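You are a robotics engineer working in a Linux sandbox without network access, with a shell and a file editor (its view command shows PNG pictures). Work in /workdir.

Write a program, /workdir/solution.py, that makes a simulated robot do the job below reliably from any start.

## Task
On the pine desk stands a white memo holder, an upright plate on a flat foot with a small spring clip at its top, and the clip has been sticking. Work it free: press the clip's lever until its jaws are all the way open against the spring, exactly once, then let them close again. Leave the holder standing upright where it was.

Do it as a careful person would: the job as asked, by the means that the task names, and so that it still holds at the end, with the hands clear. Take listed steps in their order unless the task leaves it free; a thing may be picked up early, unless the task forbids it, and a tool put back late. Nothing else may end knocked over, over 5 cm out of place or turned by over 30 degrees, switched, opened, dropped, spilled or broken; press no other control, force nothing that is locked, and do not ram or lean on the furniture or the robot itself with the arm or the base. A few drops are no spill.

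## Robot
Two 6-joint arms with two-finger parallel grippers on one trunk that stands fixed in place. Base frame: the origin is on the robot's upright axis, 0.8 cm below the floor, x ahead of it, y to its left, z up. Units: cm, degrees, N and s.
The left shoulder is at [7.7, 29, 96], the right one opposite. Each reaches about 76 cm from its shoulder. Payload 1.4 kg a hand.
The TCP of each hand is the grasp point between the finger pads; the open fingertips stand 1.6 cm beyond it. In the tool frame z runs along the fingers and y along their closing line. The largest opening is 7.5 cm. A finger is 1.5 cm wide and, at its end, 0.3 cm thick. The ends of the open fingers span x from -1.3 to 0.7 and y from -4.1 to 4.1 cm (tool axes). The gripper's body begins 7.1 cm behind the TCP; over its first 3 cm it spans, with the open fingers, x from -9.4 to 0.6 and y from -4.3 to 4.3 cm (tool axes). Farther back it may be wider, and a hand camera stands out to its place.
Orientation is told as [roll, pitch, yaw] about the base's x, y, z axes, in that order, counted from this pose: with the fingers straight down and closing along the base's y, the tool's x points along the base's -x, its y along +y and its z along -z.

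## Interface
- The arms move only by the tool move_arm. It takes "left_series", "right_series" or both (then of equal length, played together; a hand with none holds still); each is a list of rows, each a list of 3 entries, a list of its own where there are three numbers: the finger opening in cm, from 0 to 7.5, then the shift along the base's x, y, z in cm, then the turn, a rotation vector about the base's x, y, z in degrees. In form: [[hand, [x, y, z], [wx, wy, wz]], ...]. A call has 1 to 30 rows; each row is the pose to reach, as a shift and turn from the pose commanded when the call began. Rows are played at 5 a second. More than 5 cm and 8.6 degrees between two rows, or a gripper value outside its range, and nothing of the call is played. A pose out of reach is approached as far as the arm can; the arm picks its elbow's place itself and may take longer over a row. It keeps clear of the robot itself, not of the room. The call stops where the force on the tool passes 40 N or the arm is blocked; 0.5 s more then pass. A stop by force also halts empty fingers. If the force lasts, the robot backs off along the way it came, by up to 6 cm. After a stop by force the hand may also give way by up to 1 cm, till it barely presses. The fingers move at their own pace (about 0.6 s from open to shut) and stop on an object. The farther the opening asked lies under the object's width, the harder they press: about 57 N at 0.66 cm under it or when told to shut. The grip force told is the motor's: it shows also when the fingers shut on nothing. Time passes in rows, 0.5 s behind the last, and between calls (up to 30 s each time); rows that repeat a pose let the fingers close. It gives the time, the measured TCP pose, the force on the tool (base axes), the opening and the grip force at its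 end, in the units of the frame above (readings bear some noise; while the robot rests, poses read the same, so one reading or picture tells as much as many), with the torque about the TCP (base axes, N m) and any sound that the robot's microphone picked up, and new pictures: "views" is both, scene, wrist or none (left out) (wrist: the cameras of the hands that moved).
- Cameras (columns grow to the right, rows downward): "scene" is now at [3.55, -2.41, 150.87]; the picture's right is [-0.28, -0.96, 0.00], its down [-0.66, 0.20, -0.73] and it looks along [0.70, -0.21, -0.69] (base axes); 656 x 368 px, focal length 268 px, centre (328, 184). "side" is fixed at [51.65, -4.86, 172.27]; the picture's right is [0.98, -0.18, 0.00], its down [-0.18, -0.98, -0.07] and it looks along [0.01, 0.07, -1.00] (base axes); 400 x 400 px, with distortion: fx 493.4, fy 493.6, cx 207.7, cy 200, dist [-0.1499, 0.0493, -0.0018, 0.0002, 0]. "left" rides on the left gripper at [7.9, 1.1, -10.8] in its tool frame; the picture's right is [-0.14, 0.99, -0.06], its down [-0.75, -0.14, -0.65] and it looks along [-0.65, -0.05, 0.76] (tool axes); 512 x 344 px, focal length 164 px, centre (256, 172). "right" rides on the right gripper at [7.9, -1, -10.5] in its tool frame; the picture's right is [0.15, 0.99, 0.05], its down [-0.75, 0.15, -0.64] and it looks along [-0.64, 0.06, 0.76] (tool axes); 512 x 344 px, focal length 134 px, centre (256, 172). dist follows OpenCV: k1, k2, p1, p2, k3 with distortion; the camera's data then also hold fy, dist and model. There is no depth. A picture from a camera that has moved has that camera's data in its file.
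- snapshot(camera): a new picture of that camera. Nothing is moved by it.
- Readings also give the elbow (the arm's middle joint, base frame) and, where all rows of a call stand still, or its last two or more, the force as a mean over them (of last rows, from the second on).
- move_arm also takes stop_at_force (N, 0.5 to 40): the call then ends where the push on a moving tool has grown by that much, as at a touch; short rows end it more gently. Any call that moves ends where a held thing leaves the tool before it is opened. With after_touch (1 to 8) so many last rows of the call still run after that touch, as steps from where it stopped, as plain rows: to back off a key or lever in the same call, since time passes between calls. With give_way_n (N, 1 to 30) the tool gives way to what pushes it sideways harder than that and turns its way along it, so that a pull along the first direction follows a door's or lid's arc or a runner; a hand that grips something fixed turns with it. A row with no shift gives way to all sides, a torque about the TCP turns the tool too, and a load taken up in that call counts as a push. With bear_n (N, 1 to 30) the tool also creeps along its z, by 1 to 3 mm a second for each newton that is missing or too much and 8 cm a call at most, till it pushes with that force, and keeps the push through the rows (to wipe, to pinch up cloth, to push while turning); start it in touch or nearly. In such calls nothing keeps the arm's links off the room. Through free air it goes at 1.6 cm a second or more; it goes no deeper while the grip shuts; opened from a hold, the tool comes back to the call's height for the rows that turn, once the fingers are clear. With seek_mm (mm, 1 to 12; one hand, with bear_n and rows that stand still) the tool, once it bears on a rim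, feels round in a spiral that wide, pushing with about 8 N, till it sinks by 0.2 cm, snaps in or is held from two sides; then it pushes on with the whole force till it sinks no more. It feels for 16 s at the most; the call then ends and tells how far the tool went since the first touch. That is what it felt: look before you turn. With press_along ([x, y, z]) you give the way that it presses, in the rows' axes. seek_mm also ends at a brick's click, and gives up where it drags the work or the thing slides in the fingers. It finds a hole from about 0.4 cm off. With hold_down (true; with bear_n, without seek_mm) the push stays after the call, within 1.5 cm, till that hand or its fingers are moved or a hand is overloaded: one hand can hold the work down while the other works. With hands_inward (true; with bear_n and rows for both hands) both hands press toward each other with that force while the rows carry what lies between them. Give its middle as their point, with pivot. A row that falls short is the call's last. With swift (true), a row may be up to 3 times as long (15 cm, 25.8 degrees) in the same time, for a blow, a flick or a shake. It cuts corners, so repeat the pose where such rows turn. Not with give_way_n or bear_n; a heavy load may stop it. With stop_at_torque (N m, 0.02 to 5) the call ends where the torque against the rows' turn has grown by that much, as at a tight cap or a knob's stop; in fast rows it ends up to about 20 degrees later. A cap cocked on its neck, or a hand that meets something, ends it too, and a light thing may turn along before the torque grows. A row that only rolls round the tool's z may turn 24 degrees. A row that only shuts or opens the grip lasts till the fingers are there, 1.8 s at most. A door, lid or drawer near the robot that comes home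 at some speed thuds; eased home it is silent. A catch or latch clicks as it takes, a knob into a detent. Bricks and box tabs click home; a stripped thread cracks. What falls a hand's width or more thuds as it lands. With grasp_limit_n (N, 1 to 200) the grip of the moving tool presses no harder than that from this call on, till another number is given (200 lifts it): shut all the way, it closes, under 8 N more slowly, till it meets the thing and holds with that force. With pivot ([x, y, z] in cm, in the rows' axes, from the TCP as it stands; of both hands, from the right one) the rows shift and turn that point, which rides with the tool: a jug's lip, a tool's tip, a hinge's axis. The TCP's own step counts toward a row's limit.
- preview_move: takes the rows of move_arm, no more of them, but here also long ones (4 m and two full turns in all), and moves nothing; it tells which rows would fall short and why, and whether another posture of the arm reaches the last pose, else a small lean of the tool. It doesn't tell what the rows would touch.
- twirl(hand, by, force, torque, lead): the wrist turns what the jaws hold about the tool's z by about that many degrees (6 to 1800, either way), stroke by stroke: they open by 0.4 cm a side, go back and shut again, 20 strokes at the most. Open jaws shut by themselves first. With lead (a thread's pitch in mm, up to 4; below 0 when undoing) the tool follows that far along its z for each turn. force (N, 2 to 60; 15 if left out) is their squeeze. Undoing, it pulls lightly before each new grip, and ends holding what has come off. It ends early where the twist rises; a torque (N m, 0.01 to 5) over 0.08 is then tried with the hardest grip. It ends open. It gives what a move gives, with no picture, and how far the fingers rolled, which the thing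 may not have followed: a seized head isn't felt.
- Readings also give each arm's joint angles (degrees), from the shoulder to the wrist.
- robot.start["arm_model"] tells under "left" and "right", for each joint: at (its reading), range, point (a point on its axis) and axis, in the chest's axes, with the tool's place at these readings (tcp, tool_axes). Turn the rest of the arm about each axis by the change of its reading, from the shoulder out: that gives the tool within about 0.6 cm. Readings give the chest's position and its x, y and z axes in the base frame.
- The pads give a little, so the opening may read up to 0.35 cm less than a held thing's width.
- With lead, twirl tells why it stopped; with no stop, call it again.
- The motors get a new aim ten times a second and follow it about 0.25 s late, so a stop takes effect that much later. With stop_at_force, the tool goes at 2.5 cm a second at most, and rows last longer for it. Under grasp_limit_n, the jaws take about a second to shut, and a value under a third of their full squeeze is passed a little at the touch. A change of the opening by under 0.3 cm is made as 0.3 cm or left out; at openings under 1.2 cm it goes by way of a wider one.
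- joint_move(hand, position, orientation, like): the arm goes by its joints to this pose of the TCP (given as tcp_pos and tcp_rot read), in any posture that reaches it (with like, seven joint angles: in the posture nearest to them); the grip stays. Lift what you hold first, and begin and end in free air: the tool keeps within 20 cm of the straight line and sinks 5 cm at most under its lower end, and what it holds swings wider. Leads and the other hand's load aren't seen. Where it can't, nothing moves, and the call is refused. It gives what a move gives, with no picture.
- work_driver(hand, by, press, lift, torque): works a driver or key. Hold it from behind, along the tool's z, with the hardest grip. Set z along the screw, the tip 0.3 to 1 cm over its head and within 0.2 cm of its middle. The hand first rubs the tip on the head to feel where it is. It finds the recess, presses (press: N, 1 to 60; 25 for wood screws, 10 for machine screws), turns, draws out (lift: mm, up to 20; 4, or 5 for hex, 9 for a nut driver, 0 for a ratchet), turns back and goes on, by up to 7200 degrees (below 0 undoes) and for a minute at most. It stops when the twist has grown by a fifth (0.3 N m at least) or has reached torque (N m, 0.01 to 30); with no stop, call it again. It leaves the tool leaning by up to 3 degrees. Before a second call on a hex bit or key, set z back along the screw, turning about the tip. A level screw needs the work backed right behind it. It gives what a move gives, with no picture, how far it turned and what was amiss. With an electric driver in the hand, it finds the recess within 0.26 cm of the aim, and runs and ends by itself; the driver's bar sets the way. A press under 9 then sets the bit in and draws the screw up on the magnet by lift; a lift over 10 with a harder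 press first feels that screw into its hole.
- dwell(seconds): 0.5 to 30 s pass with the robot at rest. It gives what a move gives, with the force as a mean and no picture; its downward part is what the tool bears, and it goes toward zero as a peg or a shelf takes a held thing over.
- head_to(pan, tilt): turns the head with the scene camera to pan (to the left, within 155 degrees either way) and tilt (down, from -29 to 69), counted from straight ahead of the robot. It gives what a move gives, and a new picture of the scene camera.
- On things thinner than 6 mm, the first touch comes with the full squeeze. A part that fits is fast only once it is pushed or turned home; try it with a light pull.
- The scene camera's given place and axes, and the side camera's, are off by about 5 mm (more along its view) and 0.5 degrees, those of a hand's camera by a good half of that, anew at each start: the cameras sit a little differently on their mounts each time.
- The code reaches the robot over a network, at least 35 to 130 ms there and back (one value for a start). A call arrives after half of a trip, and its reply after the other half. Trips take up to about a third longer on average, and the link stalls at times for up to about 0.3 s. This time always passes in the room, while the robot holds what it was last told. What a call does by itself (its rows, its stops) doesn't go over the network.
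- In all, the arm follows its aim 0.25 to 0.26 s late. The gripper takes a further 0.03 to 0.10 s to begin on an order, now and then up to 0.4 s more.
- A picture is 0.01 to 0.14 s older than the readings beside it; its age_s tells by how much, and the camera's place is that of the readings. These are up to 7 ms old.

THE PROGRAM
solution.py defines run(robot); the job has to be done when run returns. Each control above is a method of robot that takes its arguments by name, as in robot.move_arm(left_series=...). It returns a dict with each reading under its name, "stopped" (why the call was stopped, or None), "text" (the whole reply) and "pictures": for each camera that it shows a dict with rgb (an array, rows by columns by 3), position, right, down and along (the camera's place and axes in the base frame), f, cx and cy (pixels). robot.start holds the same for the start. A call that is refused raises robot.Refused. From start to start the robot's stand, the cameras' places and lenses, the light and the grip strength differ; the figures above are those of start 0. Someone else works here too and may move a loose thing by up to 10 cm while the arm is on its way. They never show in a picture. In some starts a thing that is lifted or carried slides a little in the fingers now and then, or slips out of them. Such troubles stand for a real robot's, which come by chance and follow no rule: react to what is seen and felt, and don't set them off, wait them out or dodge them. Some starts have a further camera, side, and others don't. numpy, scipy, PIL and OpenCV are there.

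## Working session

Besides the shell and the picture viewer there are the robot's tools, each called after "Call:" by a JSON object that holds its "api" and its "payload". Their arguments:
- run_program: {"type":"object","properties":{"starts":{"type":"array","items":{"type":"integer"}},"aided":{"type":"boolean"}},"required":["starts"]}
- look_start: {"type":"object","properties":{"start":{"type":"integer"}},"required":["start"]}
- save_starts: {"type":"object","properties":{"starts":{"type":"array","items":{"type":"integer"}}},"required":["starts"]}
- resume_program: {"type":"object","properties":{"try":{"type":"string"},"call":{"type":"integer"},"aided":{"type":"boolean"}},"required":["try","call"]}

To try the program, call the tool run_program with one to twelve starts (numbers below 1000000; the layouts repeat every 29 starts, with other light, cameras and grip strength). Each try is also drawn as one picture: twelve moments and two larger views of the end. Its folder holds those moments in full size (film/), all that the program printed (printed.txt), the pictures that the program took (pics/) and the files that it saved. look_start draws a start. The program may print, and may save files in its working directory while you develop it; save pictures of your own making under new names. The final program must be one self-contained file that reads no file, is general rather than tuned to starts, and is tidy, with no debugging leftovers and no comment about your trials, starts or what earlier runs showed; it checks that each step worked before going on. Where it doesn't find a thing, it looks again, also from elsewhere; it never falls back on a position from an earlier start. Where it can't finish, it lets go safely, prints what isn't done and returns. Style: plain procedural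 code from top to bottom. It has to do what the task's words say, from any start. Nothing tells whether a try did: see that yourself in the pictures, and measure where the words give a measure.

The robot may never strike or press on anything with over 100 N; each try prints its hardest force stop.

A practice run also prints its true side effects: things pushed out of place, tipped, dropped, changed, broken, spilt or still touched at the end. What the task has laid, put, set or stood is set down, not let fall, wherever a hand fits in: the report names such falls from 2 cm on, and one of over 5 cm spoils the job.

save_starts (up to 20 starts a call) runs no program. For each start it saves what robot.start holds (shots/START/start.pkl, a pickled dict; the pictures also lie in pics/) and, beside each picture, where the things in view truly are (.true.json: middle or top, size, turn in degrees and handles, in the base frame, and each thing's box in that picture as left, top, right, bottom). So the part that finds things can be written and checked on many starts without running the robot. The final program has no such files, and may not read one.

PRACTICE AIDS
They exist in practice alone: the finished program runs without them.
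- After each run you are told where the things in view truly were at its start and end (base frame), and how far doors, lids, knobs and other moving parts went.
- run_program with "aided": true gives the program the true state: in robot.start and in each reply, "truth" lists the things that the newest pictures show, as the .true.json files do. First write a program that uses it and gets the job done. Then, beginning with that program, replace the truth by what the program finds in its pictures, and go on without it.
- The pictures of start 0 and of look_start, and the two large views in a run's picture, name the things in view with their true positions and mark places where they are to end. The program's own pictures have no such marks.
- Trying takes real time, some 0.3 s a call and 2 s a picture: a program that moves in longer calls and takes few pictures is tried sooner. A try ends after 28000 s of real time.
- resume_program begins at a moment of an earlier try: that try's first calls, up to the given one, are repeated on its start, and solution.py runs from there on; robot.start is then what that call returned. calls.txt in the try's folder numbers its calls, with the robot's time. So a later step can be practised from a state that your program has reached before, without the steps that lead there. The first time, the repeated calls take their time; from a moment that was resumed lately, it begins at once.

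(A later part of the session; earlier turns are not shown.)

View /workdir/pics/z_scene.png

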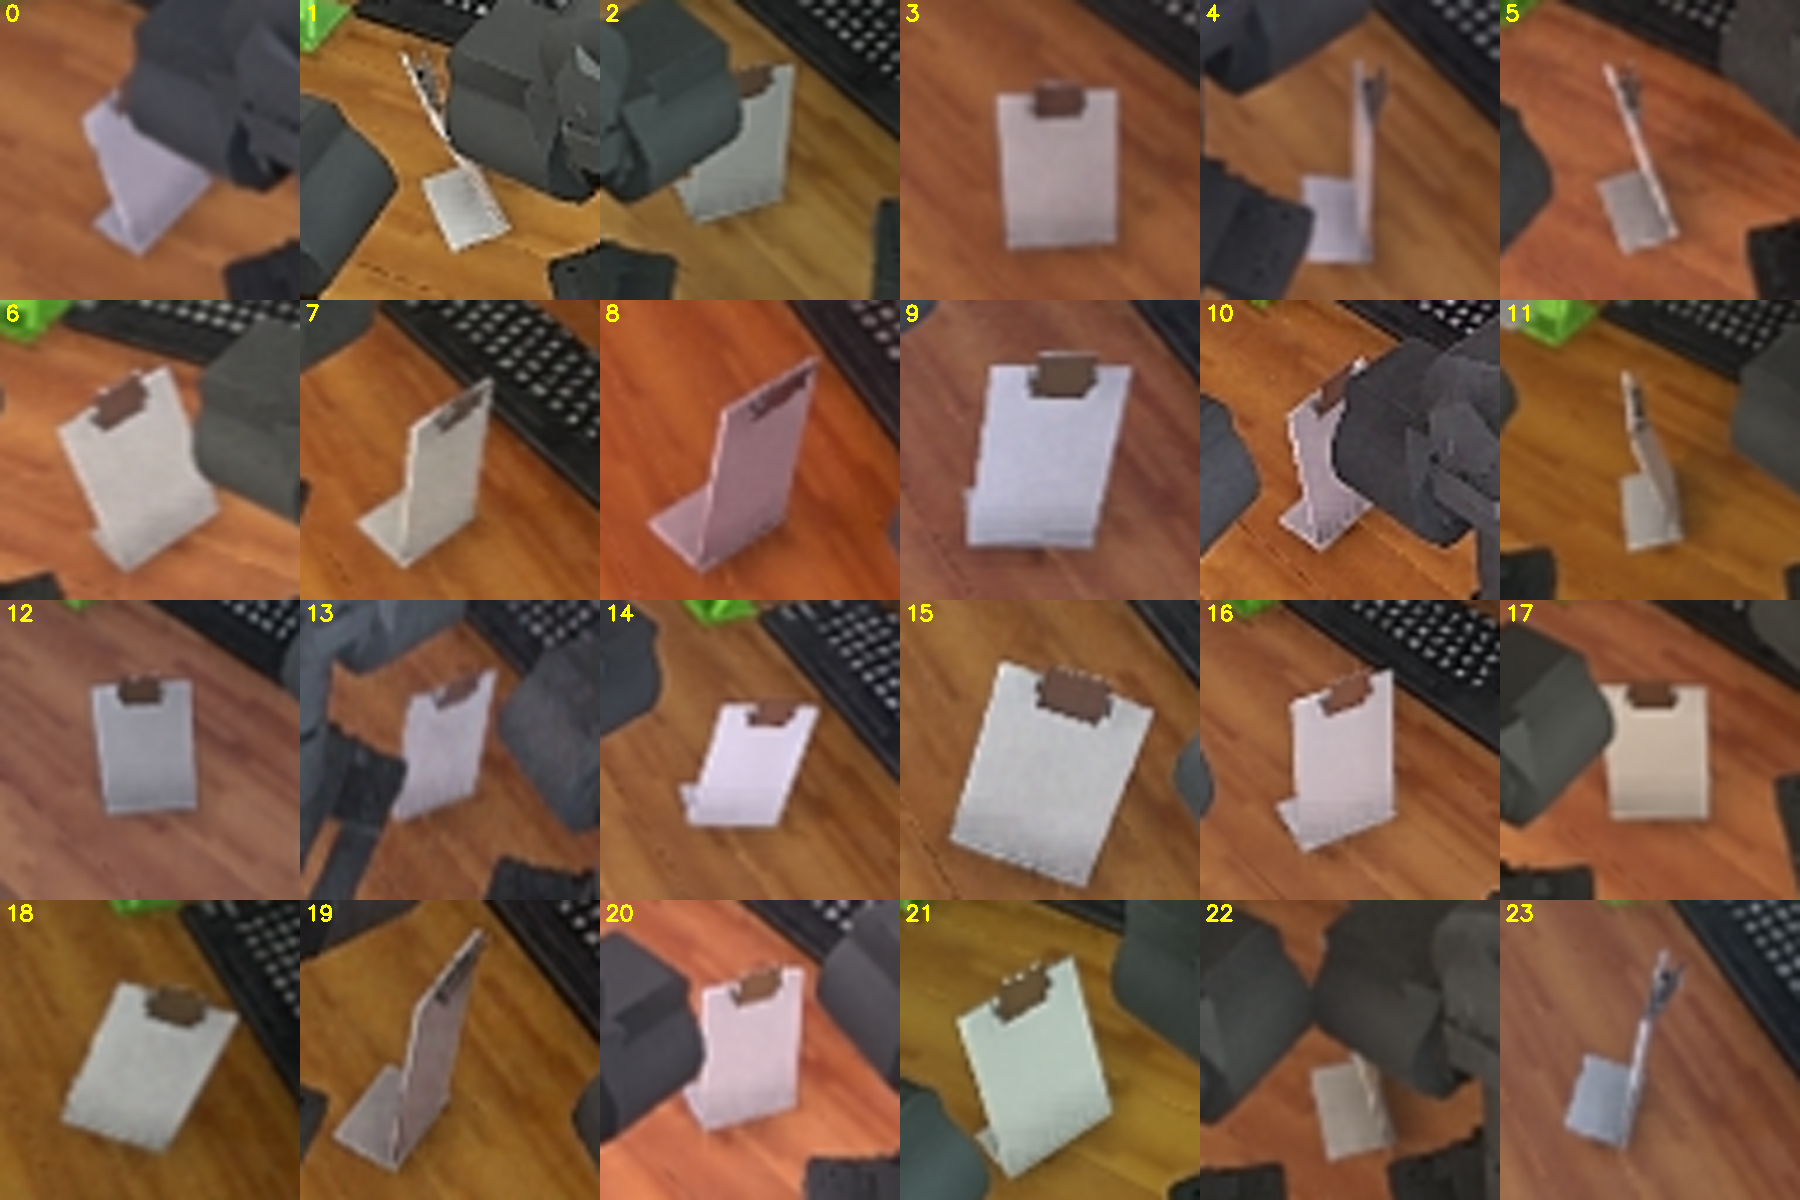

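View /workdir/pics/z_side.png

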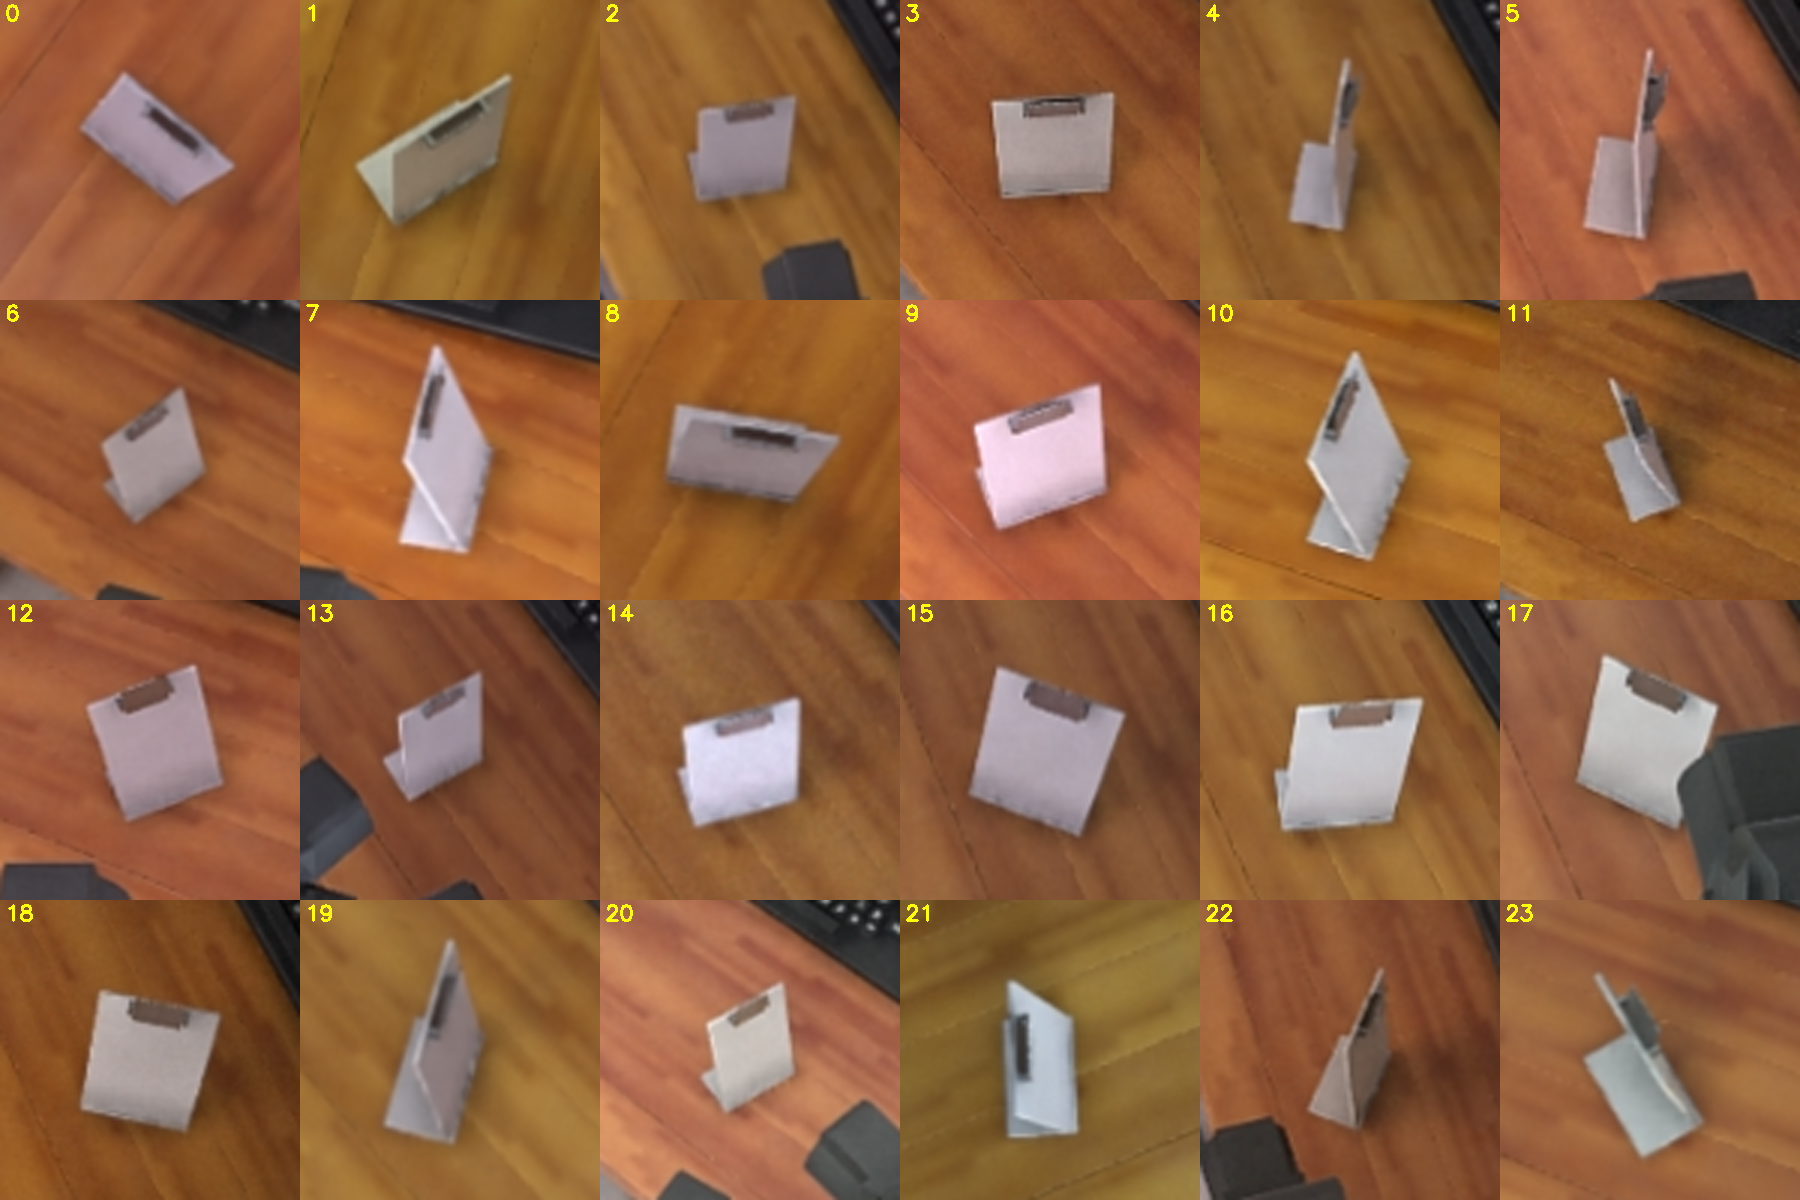

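```bash
mkdir -p /workdir/dev; cd /workdir/dev; cat > base.py <<'E'
import numpy as np, cv2, pickle
from scipy.spatial.transform import Rotation as Rot
from scipy.optimize import least_squares
R0=np.diag([-1.,1.,-1.])
def unit(v):
    v=np.asarray(v,float); return v/np.linalg.norm(v)
def rot_of(rpy): return Rot.from_euler('xyz',rpy,degrees=True).as_matrix()@R0
def rpy_of(R): return Rot.from_matrix(R@R0).as_euler('xyz',degrees=True)
def pose(r,h): return np.array(r[h+'_tcp_pos'],float), rot_of(r[h+'_tcp_rot'])
def frame(z,y):
    z=unit(z); y=unit(np.asarray(y,float)-z*np.dot(y,z)); return np.column_stack([np.cross(y,z),y,z])
def rv(axis,deg): return Rot.from_rotvec(unit(axis)*np.radians(deg)).as_matrix()
class Arm:
    def __init__(s,robot,h):
        s.robot=robot; s.h=h; s.p,s.R=pose(robot.start,h); s.g=robot.start[h+'_grip_width']
    def go(s,p=None,R=None,g=None,step=3.,turn=6.,hold=0,**kw):
        p=s.p if p is None else np.asarray(p,float); R=s.R if R is None else R; g=s.g if g is None else g
        while True:
            d=p-s.p; w=Rot.from_matrix(R@s.R.T).as_rotvec(degrees=True)
            n=max(1,int(np.ceil(max(np.linalg.norm(d)/step,np.linalg.norm(w)/turn))))
            m=min(n,30-hold)
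            rows=[[float(g),(d*k/n).tolist(),(w*k/n).tolist()] for k in range(1,m+1)]
            rows+= [rows[-1]]*hold
            k2=dict(kw)
            if m<n: k2.pop('views',None)
            r=s.robot.move_arm(**{s.h+'_series':rows},**k2)
            s.p=s.p+d*m/n; s.R=Rot.from_rotvec(w*m/n,degrees=True).as_matrix()@s.R; s.g=g
            if r['stopped']: print('STOP',r['stopped']); s.p,s.R=pose(r,s.h); return r
            if m==n: return r
def thing(r,name):
    for t in r.get('truth',[]) or []:
        if t['name']==name: return t
E
cat > e1.py <<'E'
def run(robot):
    st=robot.start
    j=thing(st,'memo holder jaw'); print(j, thing(st,'memo holder'))
    piv=np.array(j['pivot']); ax=-unit(j['axis'])   # along the hinge, away from robot
    back=np.cross([0,0,1],ax)
    A=Arm(robot,'right')
    log=[]
    def rec(r,tag):
        log.append({k:v for k,v in r.items()}); print(tag, A.p.round(2), rpy_of(A.R).round(1)); print(r['text'])
    for pitch,dist,up in ((15,14,0),(15,8,0),(15,4,0),(40,4,2),(40,3,1.5)):
        z=ax*np.cos(np.radians(pitch))-np.array([0,0,np.sin(np.radians(pitch))])
        R=frame(z,back)
        r=A.go(piv-ax*dist+[0,0,up],R,hold=2,views='wrist'); rec(r,(pitch,dist))
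    r=A.go(piv-ax*14+[0,0,3],R,hold=2); 
    # camera above the hand
    z=ax*np.cos(np.radians(10))-np.array([0,0,np.sin(np.radians(10))])
    r=A.go(piv-ax*10+[0,0,7],frame(z,back),hold=2,views='both'); rec(r,'high')
    r=A.go(piv-ax*3+[0,0,8],frame(z,back),hold=2,views='both'); rec(r,'high')
    pickle.dump(log,open('log.pkl','wb'))
E
cat base.py e1.py > ../solution.py
```

```text
(no output)
```

Call:
{"api": "run_program", "payload": {"starts": [5], "aided": true}}

```text
start 5: the program ran to its end; ended at 15 s after 8 calls; force stops 0; side effects: none; picture: runs/003_start5/film.png
truly, at the start (base frame, cm): memo holder jaw middle [68.7, -3.9, 88.7], turned to -0.0 degrees (shut 0.0, open 25.0); blue phone stand back rest middle [59.5, -32.7, 80.3], turned to 27.0 degrees (shut 10.0, open 84.0); blue phone stand middle [59.5, -32.7, 76.3], turned -134.0 degrees; memo holder middle [68.5, -3.0, 82.1], turned 11.0 degrees; mouse middle [52.1, -45.0, 77.7], turned -111.0 degrees; mouse pad middle [51.4, -44.2, 75.8], turned -136.0 degrees
truly, at the end (base frame, cm): memo holder jaw middle [68.7, -3.9, 88.7], turned to -0.0 degrees (shut 0.0, open 25.0); memo holder middle [68.5, -3.0, 82.1], turned 11.0 degrees; keyboard left key middle [77.2, -19.8, 77.6], slid to -0.0 (shut 0.0, open 0.3); keyboard down key middle [75.8, -21.2, 77.6], slid to -0.0 (shut 0.0, open 0.3); keyboard right key middle [74.5, -22.5, 77.6], slid to -0.0 (shut 0.0, open 0.3); keyboard number pad zero key middle [71.9, -24.9, 77.6], slid to -0.0 (shut 0.0, open 0.3); keyboard up key middle [77.1, -22.5, 77.6], slid to -0.0 (shut 0.0, open 0.3); keyboard dash key middle [83.8, -16.4, 77.6], slid to -0.0 (shut 0.0, open 0.3); keyboard stop key middle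 [85.2, -15.1, 77.6], slid to -0.0 (shut 0.0, open 0.3); keyboard comma key middle [86.6, -13.7, 77.6], slid to -0.0 (shut 0.0, open 0.3); keyboard number pad one key middle [73.2, -26.3, 77.6], slid to -0.0 (shut 0.0, open 0.3); keyboard enter key middle [83.1, -19.7, 77.6], slid to -0.0 (shut 0.0, open 0.3); keyboard space key middle [88.9, -8.6, 77.6], slid to -0.0 (shut 0.0, open 0.3); keyboard m key middle [88.0, -12.4, 77.6], slid to -0.0 (shut 0.0, open 0.3); keyboard enye key middle [85.5, -17.4, 77.6], slid to -0.0 (shut 0.0, open 0.3); keyboard number pad two key middle [71.9, -27.6, 77.6], slid to -0.0 (shut 0.0, open 0.3)
truly, parts that move: memo holder jaw turns from 0 (shut) to 25 (open) degrees: -0 at the start, -0 to -0 on the way, -0 at the end; blue phone stand back rest turns from 10 (shut) to 84 (open) degrees: 27 at the start, 27 to 27 on the way, 27 at the end; keyboard number pad zero key slides from 0 (shut) to 3 (open) mm: -0 at the start, -0 to -0 on the way, -0 at the end; keyboard right key slides from 0 (shut) to 3 (open) mm: -0 at the start, -0 to -0 on the way, -0 at the end; keyboard down key slides from 0 (shut) to 3 (open) mm: -0 at the start, -0 to -0 on the way, -0 at the end; keyboard left key slides from 0 (shut) to 3 (open) mm: -0 at the start, -0 to -0 on the way, -0 at the end; keyboard number pad one key slides from 0 (shut) to 3 (open) mm: -0 at the start, -0 to -0 on the way, -0 at the end; keyboard number pad two key slides from 0 (shut) to 3 (open) mm: -0 at the start, -0 to -0 on the way, -0 at the end
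 [-0.05, 0.07, 0.09]
left_torque: [0.0, 0.02, -0.01]
left_grip_width: 7.5
left_grasp_force: 0.0
left_joint angles: [41.8, 12.2, 0.0, 86.7, 80.7, 90.2, 41.7]
left_elbow: [11.61, 25.0, 121.8]
right_tcp_pos: [65.68, -4.18, 90.36]
right_tcp_rot: [-0.2, -50.5, 10.7]
right_contact_force: [-9.0, -3.2, -0.7]
right_mean force: [-10.79, -5.0, -1.06]
right_torque: [-0.01, -0.07, -0.02]
right_grip_width: 7.5
right_grasp_force: 0.1
right_joint angles: [25.7, 58.3, 0.0, 47.1, 25.1, 101.7, 9.7]
right_elbow: [28.01, -19.38, 109.88]
right joints allow a turn about the tool's z of: [110.0, -130.0]
chest position: [0.01, 0.01, 96.01]
chest axes: [[1.0, 0.0, 0.0], [0.0, 1.0, 0.0], [0.0, 0.0, 1.0]]
head pan, tilt: [-12.6, 39.5]
high [58.86 -5.61 95.3 ] [ -0.  -80.   10.4]
time_s: 13.7
left_tcp_pos: [26.14, 8.13, 99.87]
left_tcp_rot: [-0.2, -0.5, -0.2]
left_contact_force: [-0.2, 0.0, -0.4]
left_mean force: [-0.17, -0.19, -0.3]
left_torque: [-0.01, -0.01, 0.0]
left_grip_width: 7.5
left_grasp_force: 0.2
left_joint angles: [41.8, 12.2, 0.0, 86.7, 80.7, 90.2, 41.7]
left_elbow: [11.61, 25.0, 121.8]
right_tcp_pos: [59.01, -5.56, 96.16]
right_tcp_rot: [3.3, -80.8, 7.4]
right_contact_force: [0.4, -0.7, 2.3]
right_mean force: [0.29, 0.0, 2.96]
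right_torque: [0.06, 0.07, 0.03]
right_grip_width: 7.5
right_grasp_force: 0.0
right_joint angles: [29.7, 30.2, 0.0, 108.4, -38.9, 108.7, 3.7]
right_elbow: [19.3, -22.39, 118.81]
right joints allow a turn about the tool's z of: [110.0, -120.0]
chest position: [0.01, 0.01, 96.01]
chest axes: [[1.0, 0.0, 0.0], [0.0, 1.0, 0.0], [0.0, 0.0, 1.0]]
head pan, tilt: [-12.6, 39.5]
high [65.75 -4.34 96.3 ] [  0.  -80.   10.4]
time_s: 15.3
left_tcp_pos: [26.14, 8.13, 99.87]
left_tcp_rot: [-0.2, -0.5, -0.2]
left_contact_force: [0.9, 1.0, -0.2]
left_mean force: [-0.2, -0.03, -0.09]
left_torque: [0.02, -0.01, 0.02]
left_grip_width: 7.5
left_grasp_force: 0.1
left_joint angles: [41.8, 12.2, 0.0, 86.7, 80.7, 90.2, 41.7]
left_elbow: [11.61, 25.0, 121.8]
right_tcp_pos: [65.35, -4.23, 96.95]
right_tcp_rot: [2.1, -80.7, 8.2]
right_contact_force: [-6.3, -3.1, 0.2]
right_mean force: [-7.43, -3.15, 0.54]
right_torque: [0.08, -0.03, -0.05]
right_grip_width: 7.5
right_grasp_force: 0.1
right_joint angles: [27.6, 41.2, 0.0, 87.5, -29.0, 107.0, 3.2]
right_elbow: [23.21, -21.01, 115.92]
right joints allow a turn about the tool's z of: [110.0, -120.0]
chest position: [0.01, 0.01, 96.01]
chest axes: [[1.0, 0.0, 0.0], [0.0, 1.0, 0.0], [0.0, 0.0, 1.0]]
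head pan, tilt: [-12.6, 39.5]
```

View /workdir/runs/003_start5/film.png

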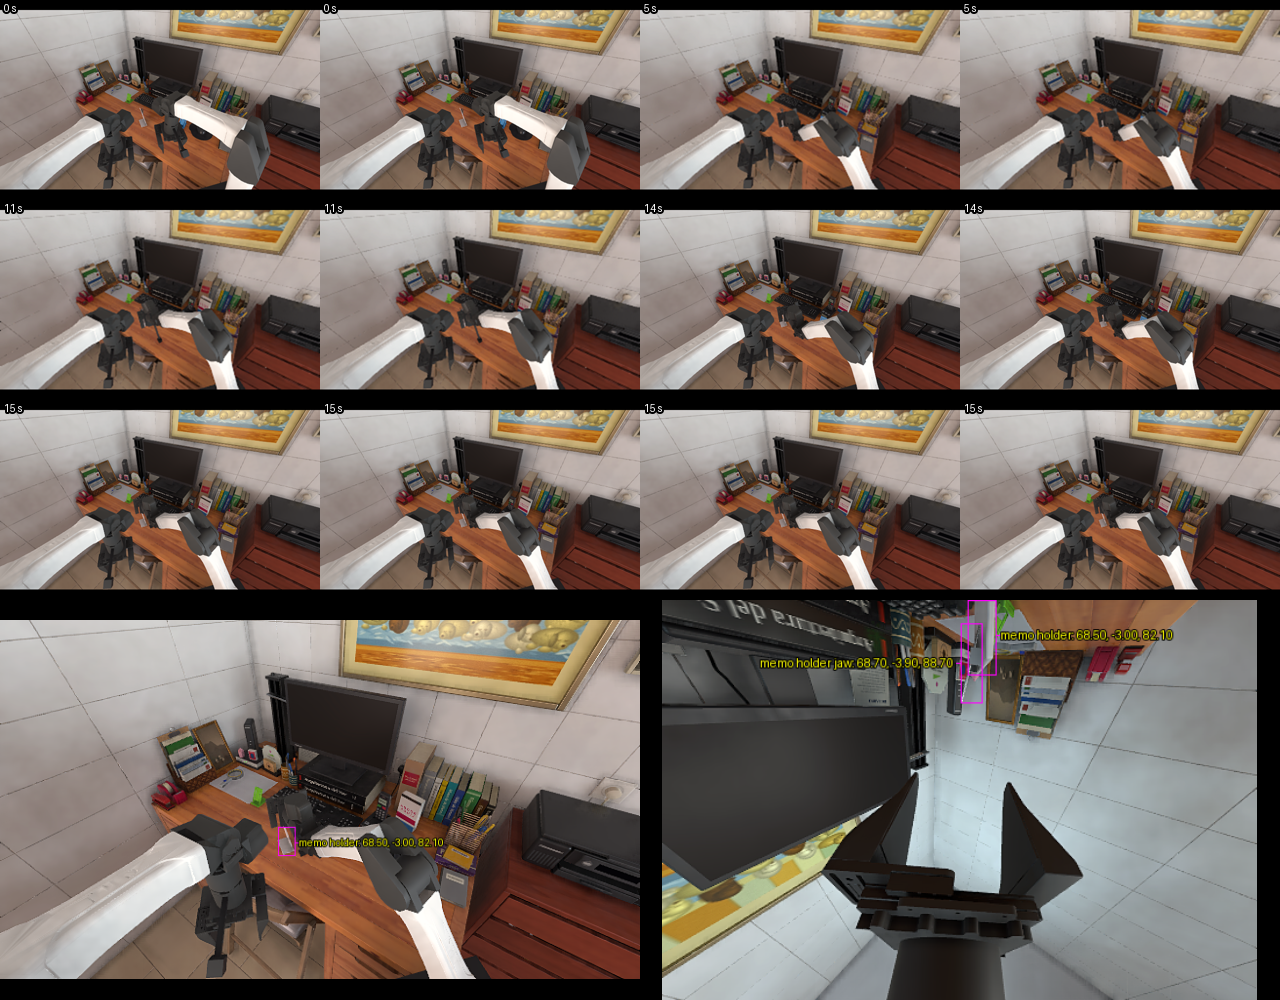

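```bash
cd /workdir/runs/003_start5; ls . pics film; cat calls.txt | cut -c1-200; grep -E "^\(|^high|right_tcp|right_mean|right_joint" printed.txt
```

```text
.:
calls.txt
film
film.png
log.pkl
pics
printed.txt
solution.py

film:
00_0s.png
01_0s.png
02_5s.png
03_5s.png
04_11s.png
05_11s.png
06_14s.png
07_14s.png
08_15s.png
09_15s.png
10_15s.png
11_15s.png

pics:
000_left.json
000_left.png
000_right.json
000_right.png
000_scene.json
000_scene.png
000_side.json
000_side.png
001_right.json
001_right.png
002_right.json
002_right.png
004_right.json
004_right.png
005_right.json
005_right.png
006_right.json
006_right.png
009_right.json
009_right.png
009_scene.json
009_scene.png
010_right.json
010_right.png
010_scene.json
010_scene.png
1 3.6 s move_arm
2 5.0 s move_arm
3 6.4 s move_arm
4 8.5 s move_arm
5 9.7 s move_arm
6 11.5 s move_arm
7 13.7 s move_arm
8 15.3 s move_arm
(15, 14) [54.93 -6.33 88.3 ] [ -0.  -75.   10.4]
right_tcp_pos: [54.55, -6.16, 88.23]
right_tcp_rot: [0.5, -74.3, 10.2]
right_mean force: [-4.54, -1.66, 1.7]
right_joint angles: [31.8, 33.0, 0.0, 119.9, -46.2, 110.2, 6.1]
(15, 8) [60.83 -5.25 88.3 ] [ -0.  -75.   10.4]
right_tcp_pos: [60.58, -5.21, 88.94]
right_tcp_rot: [2.2, -75.6, 8.3]
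right_mean force: [-5.21, -2.4, 1.99]
right_joint angles: [28.9, 41.1, 0.0, 103.8, -39.8, 107.8, 5.3]
(15, 4) [64.77 -4.52 88.3 ] [ -0.  -75.   10.4]
right_tcp_pos: [64.52, -4.57, 88.91]
right_tcp_rot: [2.1, -75.6, 8.3]
right_mean force: [-6.17, -2.31, 1.75]
right_joint angles: [27.4, 47.7, 0.0, 91.2, -34.0, 106.3, 4.8]
(40, 4) [64.77 -4.52 90.3 ] [  0.  -50.   10.4]
right_tcp_pos: [64.65, -4.44, 90.81]
right_tcp_rot: [-0.5, -50.3, 11.0]
right_mean force: [-4.43, -1.67, -0.22]
right_joint angles: [26.0, 54.6, 0.0, 52.8, 23.3, 101.9, 9.7]
(40, 3) [65.75 -4.34 89.8 ] [  0.  -50.   10.4]
right_tcp_pos: [65.68, -4.18, 90.36]
right_tcp_rot: [-0.2, -50.5, 10.7]
right_mean force: [-10.79, -5.0, -1.06]
right_joint angles: [25.7, 58.3, 0.0, 47.1, 25.1, 101.7, 9.7]
high [58.86 -5.61 95.3 ] [ -0.  -80.   10.4]
right_tcp_pos: [59.01, -5.56, 96.16]
right_tcp_rot: [3.3, -80.8, 7.4]
right_mean force: [0.29, 0.0, 2.96]
right_joint angles: [29.7, 30.2, 0.0, 108.4, -38.9, 108.7, 3.7]
high [65.75 -4.34 96.3 ] [  0.  -80.   10.4]
right_tcp_pos: [65.35, -4.23, 96.95]
right_tcp_rot: [2.1, -80.7, 8.2]
right_mean force: [-7.43, -3.15, 0.54]
right_joint angles: [27.6, 41.2, 0.0, 87.5, -29.0, 107.0, 3.2]
```

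```bash
cd /workdir/runs/003_start5; python - <<'E'
import cv2,numpy as np
ims=[cv2.imread(f'pics/{k}_right.png') for k in ('001','002','004','005','006','009')]
ims=[cv2.resize(cv2.rotate(i,cv2.ROTATE_180)[60:344,106:406],None,fx=2,fy=2,interpolation=cv2.INTER_CUBIC) for i in ims]
cv2.imwrite('/workdir/pics/v.png',np.vstack([np.hstack(ims[:3]),np.hstack(ims[3:])]))
E
```

```text
(no output)
```

View /workdir/pics/v.png

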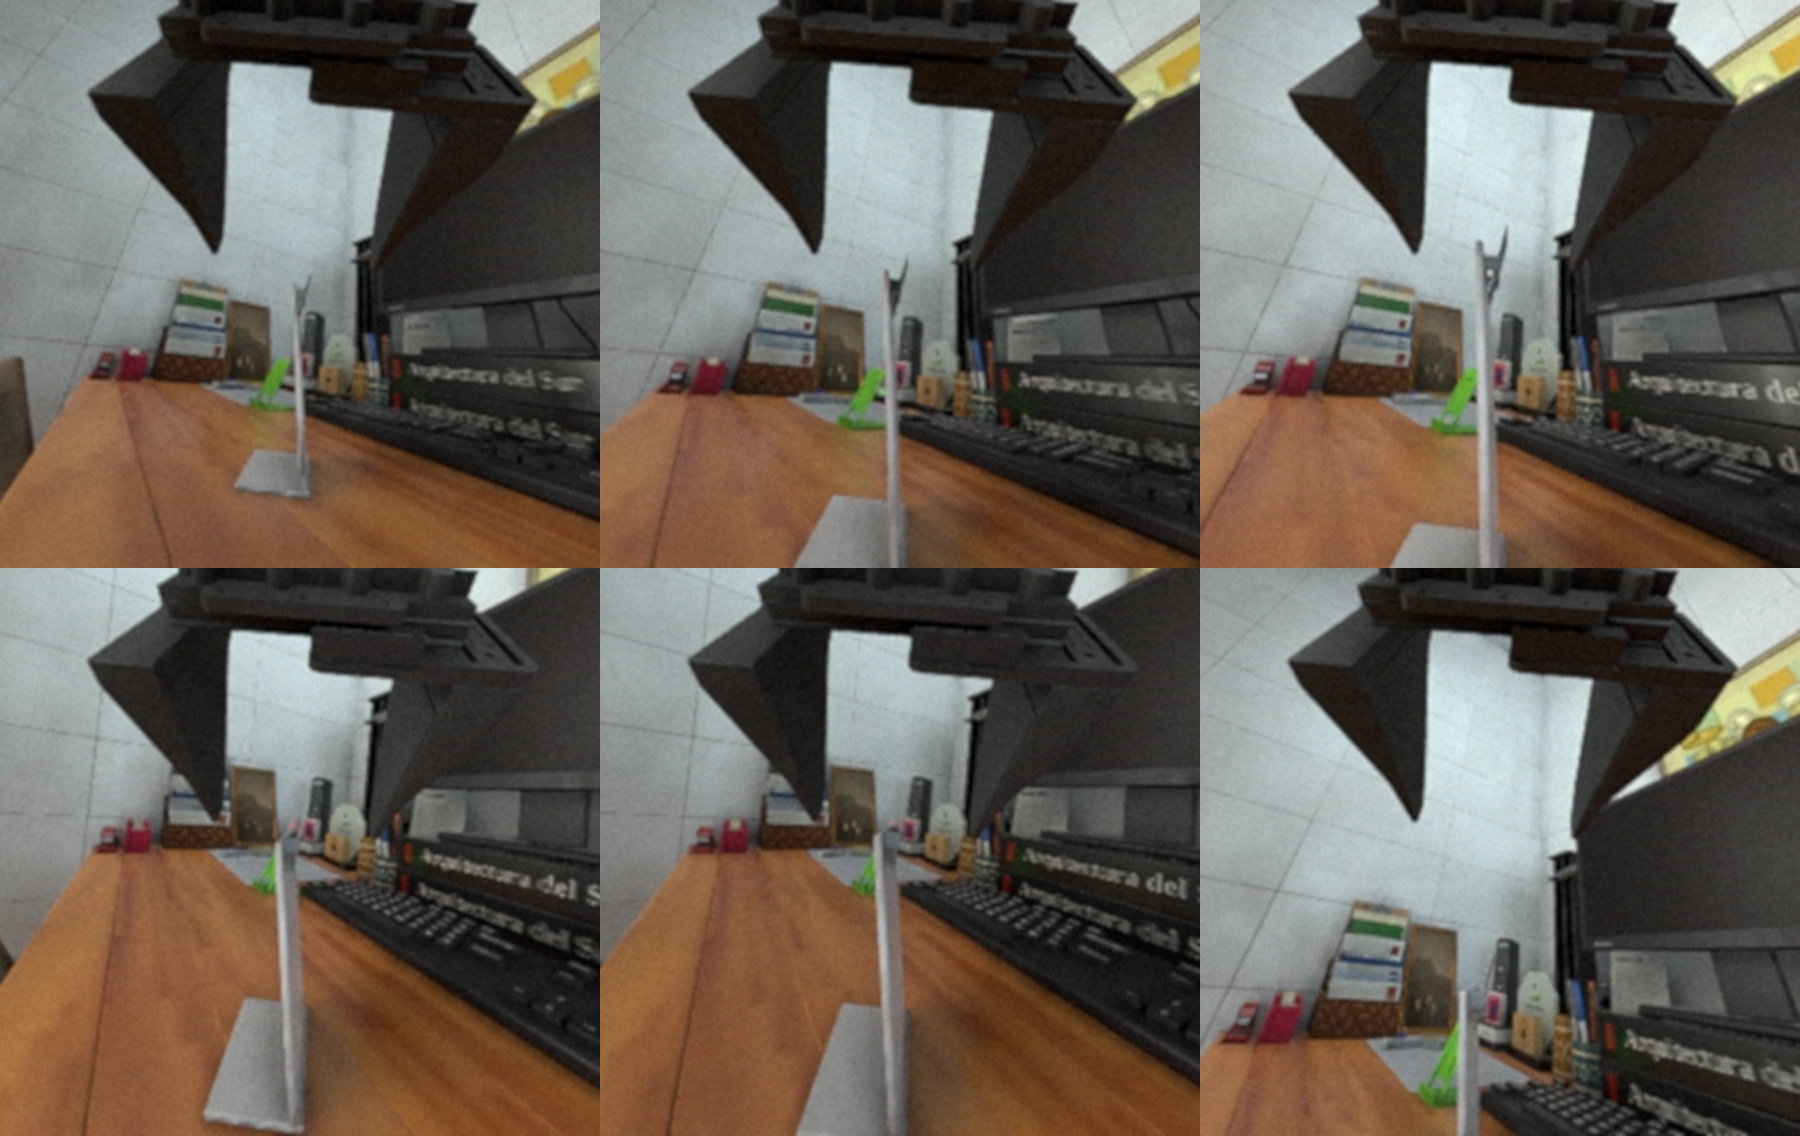

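Call:
{"api": "save_starts", "payload": {"starts": [29,30,31,32,33,41,43,53,54,51,1000,1001,5002,77777,123456,200001,500000,654321,888888,999999]}}

```text
shots/29: start.pkl, pics/000_scene.true.json, pics/000_right.true.json, pics/000_left.true.json, pics/000_side.true.json
shots/30: start.pkl, pics/000_scene.true.json, pics/000_right.true.json, pics/000_left.true.json, pics/000_side.true.json
shots/31: start.pkl, pics/000_scene.true.json, pics/000_right.true.json, pics/000_left.true.json, pics/000_side.true.json
shots/32: start.pkl, pics/000_scene.true.json, pics/000_right.true.json, pics/000_left.true.json, pics/000_side.true.json
shots/33: start.pkl, pics/000_scene.true.json, pics/000_right.true.json, pics/000_left.true.json, pics/000_side.true.json
shots/41: start.pkl, pics/000_scene.true.json, pics/000_right.true.json, pics/000_left.true.json, pics/000_side.true.json
shots/43: start.pkl, pics/000_scene.true.json, pics/000_right.true.json, pics/000_left.true.json, pics/000_side.true.json
shots/53: start.pkl, pics/000_scene.true.json, pics/000_right.true.json, pics/000_left.true.json, pics/000_side.true.json
shots/54: start.pkl, pics/000_scene.true.json, pics/000_right.true.json, pics/000_left.true.json, pics/000_side.true.json
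shots/51: start.pkl, pics/000_scene.true.json, pics/000_right.true.json, pics/000_left.true.json, pics/000_side.true.json
shots/1000: start.pkl, pics/000_scene.true.json, pics/000_right.true.json, pics/000_left.true.json, pics/000_side.true.json
shots/1001: start.pkl, pics/000_scene.true.json, pics/000_right.true.json, pics/000_left.true.json, pics/000_side.true.json
shots/5002: start.pkl, pics/000_scene.true.json, pics/000_right.true.json, pics/000_left.true.json, pics/000_side.true.json
shots/77777: start.pkl, pics/000_scene.true.json, pics/000_right.true.json, pics/000_left.true.json, pics/000_side.true.json
shots/123456: start.pkl, pics/000_scene.true.json, pics/000_right.true.json, pics/000_left.true.json, pics/000_side.true.json
shots/200001: start.pkl, pics/000_scene.true.json, pics/000_right.true.json, pics/000_left.true.json, pics/000_side.true.json
shots/500000: start.pkl, pics/000_scene.true.json, pics/000_right.true.json, pics/000_left.true.json, pics/000_side.true.json
shots/654321: start.pkl, pics/000_scene.true.json, pics/000_right.true.json, pics/000_left.true.json, pics/000_side.true.json
shots/888888: start.pkl, pics/000_scene.true.json, pics/000_right.true.json, pics/000_left.true.json, pics/000_side.true.json
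shots/999999: start.pkl, pics/000_scene.true.json, pics/000_right.true.json, pics/000_left.true.json, pics/000_side.true.json
```

```bash
cd /workdir; python - <<'E'
import pickle,json,glob,os
import numpy as np
for s in sorted(int(x) for x in os.listdir('shots')):
    if s<29: continue
    st=pickle.load(open(f'shots/{s}/start.pkl','rb'))
    th={}
    for f in sorted(glob.glob(f'shots/{s}/pics/*.true.json')):
        for t in json.load(open(f))['things']: th[t['name']]=t
    h=th.get('memo holder');j=th.get('memo holder jaw')
    print(s,s%29,len(st['pictures']),h and (h['size'],h['yaw'],h['foot_top_z']),j and (j['axis'],j['pivot']),st['pictures']['scene']['f'],st['pictures']['scene']['rgb'].shape[:2],st['pictures']['left']['f'],st['pictures']['right']['f'],st['pictures']['left']['rgb'].shape[:2], [k for k in st['pictures'] if 'dist' in st['pictures'][k]])
E
cd runs/003_start5; python - <<'E'
import cv2,numpy as np
i=cv2.rotate(cv2.imread('pics/004_right.png'),cv2.ROTATE_180)[165:235,225:285]
cv2.imwrite('/workdir/pics/v.png',cv2.resize(i,None,fx=10,fy=10,interpolation=cv2.INTER_CUBIC))
E
```

```text
29 0 4 ([8.0, 4.7, 13.3], -50.0, [75.8, 89.0]) ([-0.65, 0.76, 0.0], [64.5, -0.7, 88.6]) 263.1 (368, 656) 159.5 151.1 (344, 512) ['side']
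30 1 4 None ([-0.99, -0.13, 0.0], [69.0, 1.3, 89.0]) 223.9 (368, 656) 145.0 142.7 (344, 512) ['side']
31 2 4 ([8.5, 5.0, 14.1], -60.0, [74.9, 89.0]) ([-0.51, 0.86, 0.0], [66.3, 1.3, 88.6]) 294.4 (368, 656) 134.4 145.1 (344, 512) ['side']
32 3 4 ([8.0, 4.7, 13.2], -79.0, [75.3, 88.5]) ([-0.2, 0.98, 0.0], [66.7, 10.7, 88.1]) 245.3 (368, 656) 150.2 143.4 (344, 512) ['side']
33 4 4 None ([-0.94, -0.34, 0.0], [70.0, 10.5, 86.8]) 252.7 (368, 656) 147.2 164.5 (344, 512) ['side']
41 12 4 None ([0.02, 1.0, 0.0], [69.2, 2.3, 87.4]) 276.4 (368, 656) 142.6 155.9 (344, 512) ['side']
43 14 4 None ([-0.42, 0.91, 0.0], [75.2, -1.6, 87.2]) 286.7 (368, 656) 145.5 140.1 (344, 512) ['side']
51 22 4 ([8.9, 5.2, 14.7], 3.0, [75.8, 90.5]) ([-1.0, -0.05, 0.0], [63.9, -2.7, 90.0]) 266.4 (368, 656) 156.1 138.6 (344, 512) ['side']
53 24 4 None ([-0.07, 1.0, 0.0], [71.9, 6.9, 88.8]) 284.1 (368, 656) 149.3 165.1 (344, 512) ['side']
54 25 4 ([8.1, 4.8, 13.4], -27.0, [75.2, 88.7]) ([-0.89, 0.45, 0.0], [70.0, -9.0, 88.2]) 267.0 (368, 656) 148.2 137.8 (344, 512) ['side']
1000 14 4 None ([-0.42, 0.91, 0.0], [75.2, -1.6, 87.2]) 281.1 (368, 656) 131.9 163.7 (344, 512) ['side']
1001 15 4 ([9.0, 5.3, 14.9], -83.0, [74.3, 89.1]) ([-0.12, 0.99, 0.0], [63.8, 10.6, 88.7]) 280.8 (368, 656) 156.1 165.0 (344, 512) ['side']
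5002 14 4 None ([-0.42, 0.91, 0.0], [75.2, -1.6, 87.2]) 231.8 (368, 656) 143.6 132.9 (344, 512) ['side']
77777 28 4 None ([-0.48, 0.88, 0.0], [69.9, -1.6, 88.1]) 300.7 (368, 656) 137.5 157.1 (344, 512) ['side']
123456 3 4 ([8.0, 4.7, 13.2], -79.0, [75.3, 88.5]) ([-0.2, 0.98, 0.0], [66.7, 10.7, 88.1]) 222.6 (368, 656) 134.8 147.6 (344, 512) ['side']
200001 17 4 ([8.3, 4.9, 13.7], -99.0, [74.7, 88.4]) ([0.16, 0.99, 0.0], [63.2, -2.8, 88.0]) 258.5 (368, 656) 132.4 131.2 (344, 512) ['side']
500000 11 4 None ([-0.99, -0.11, 0.0], [65.3, 9.0, 88.4]) 253.5 (368, 656) 135.9 165.0 (344, 512) ['side']
654321 23 4 None ([-0.97, -0.23, 0.0], [68.6, 13.9, 88.1]) 302.8 (368, 656) 153.2 148.6 (344, 512) ['side']
888888 9 4 None ([-0.25, 0.97, 0.0], [68.7, 3.1, 88.8]) 223.5 (368, 656) 145.6 145.2 (344, 512) ['side']
999999 21 4 None ([-0.37, 0.93, 0.0], [70.9, -3.3, 88.1]) 285.6 (368, 656) 146.3 156.3 (344, 512) ['side']
```

View /workdir/pics/v.png

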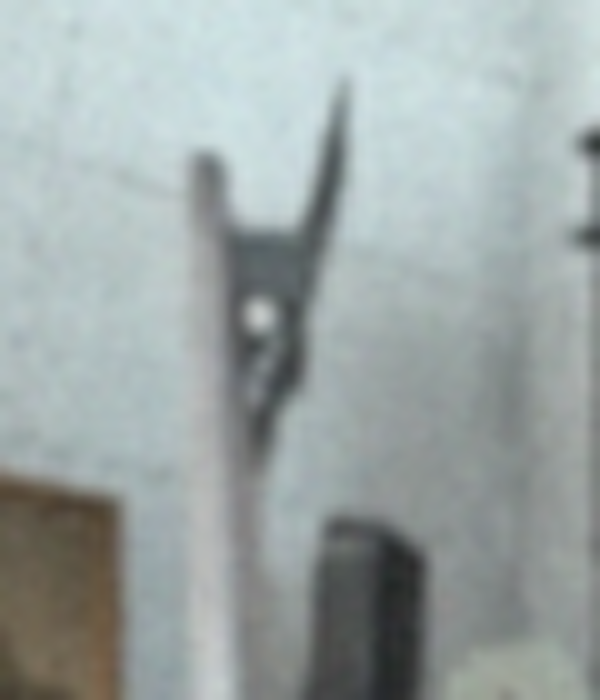

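```bash
cd /workdir/dev; cat > e2.py <<'E'
def cam_in_tool(st,h):
    p,R=pose(st,h); c=st['pictures'][h]
    return R.T@(c['position']-p), R.T@np.column_stack([c['right'],c['down'],c['along']])
def run(robot):
    st=robot.start
    j=thing(st,'memo holder jaw'); H=thing(st,'memo holder'); print(j,H)
    piv=np.array(j['pivot']); ax=-unit(j['axis'])
    back=np.cross([0,0,1],ax); up=np.array([0,0,1.])
    h='right'
    A=Arm(robot,h); ct,cR=cam_in_tool(st,h)
    log=[]
    if abs(ax[0])>0.7:
        views=[(piv-ax*d+back*b+up*u,ax,p) for d,b,u,p in ((12,-0.3,0,12),(8.5,-0.3,0,12),(7,-0.5,0,12),(7,-1.0,0.5,12),(7,-2.0,0.5,12),(7,1.5,0.5,12))]
    else:
        views=[(piv-back*d+ax*b+up*u,back,p) for d,b,u,p in ((14,0,0,12),(9,0,0,12),(5,0,0,12),(5,3,0,12),(5,3,3,25))]
    A.go(A.p+[5,0,3],rv([0,1,0],-50)@R0)
    for c,d,pitch in views:
        z=d*np.cos(np.radians(pitch))-up*np.sin(np.radians(pitch))
        R=frame(z,np.cross(up,d))
        r=A.go(c-R@ct,R,hold=2,views='wrist'); log.append(r); print(A.p.round(1),r[h+'_tcp_pos'],r[h+'_tcp_rot'],r['stopped'])
    pickle.dump(log,open('log.pkl','wb'))
E
cat base.py e2.py > ../solution.py
```

```text
(no output)
```

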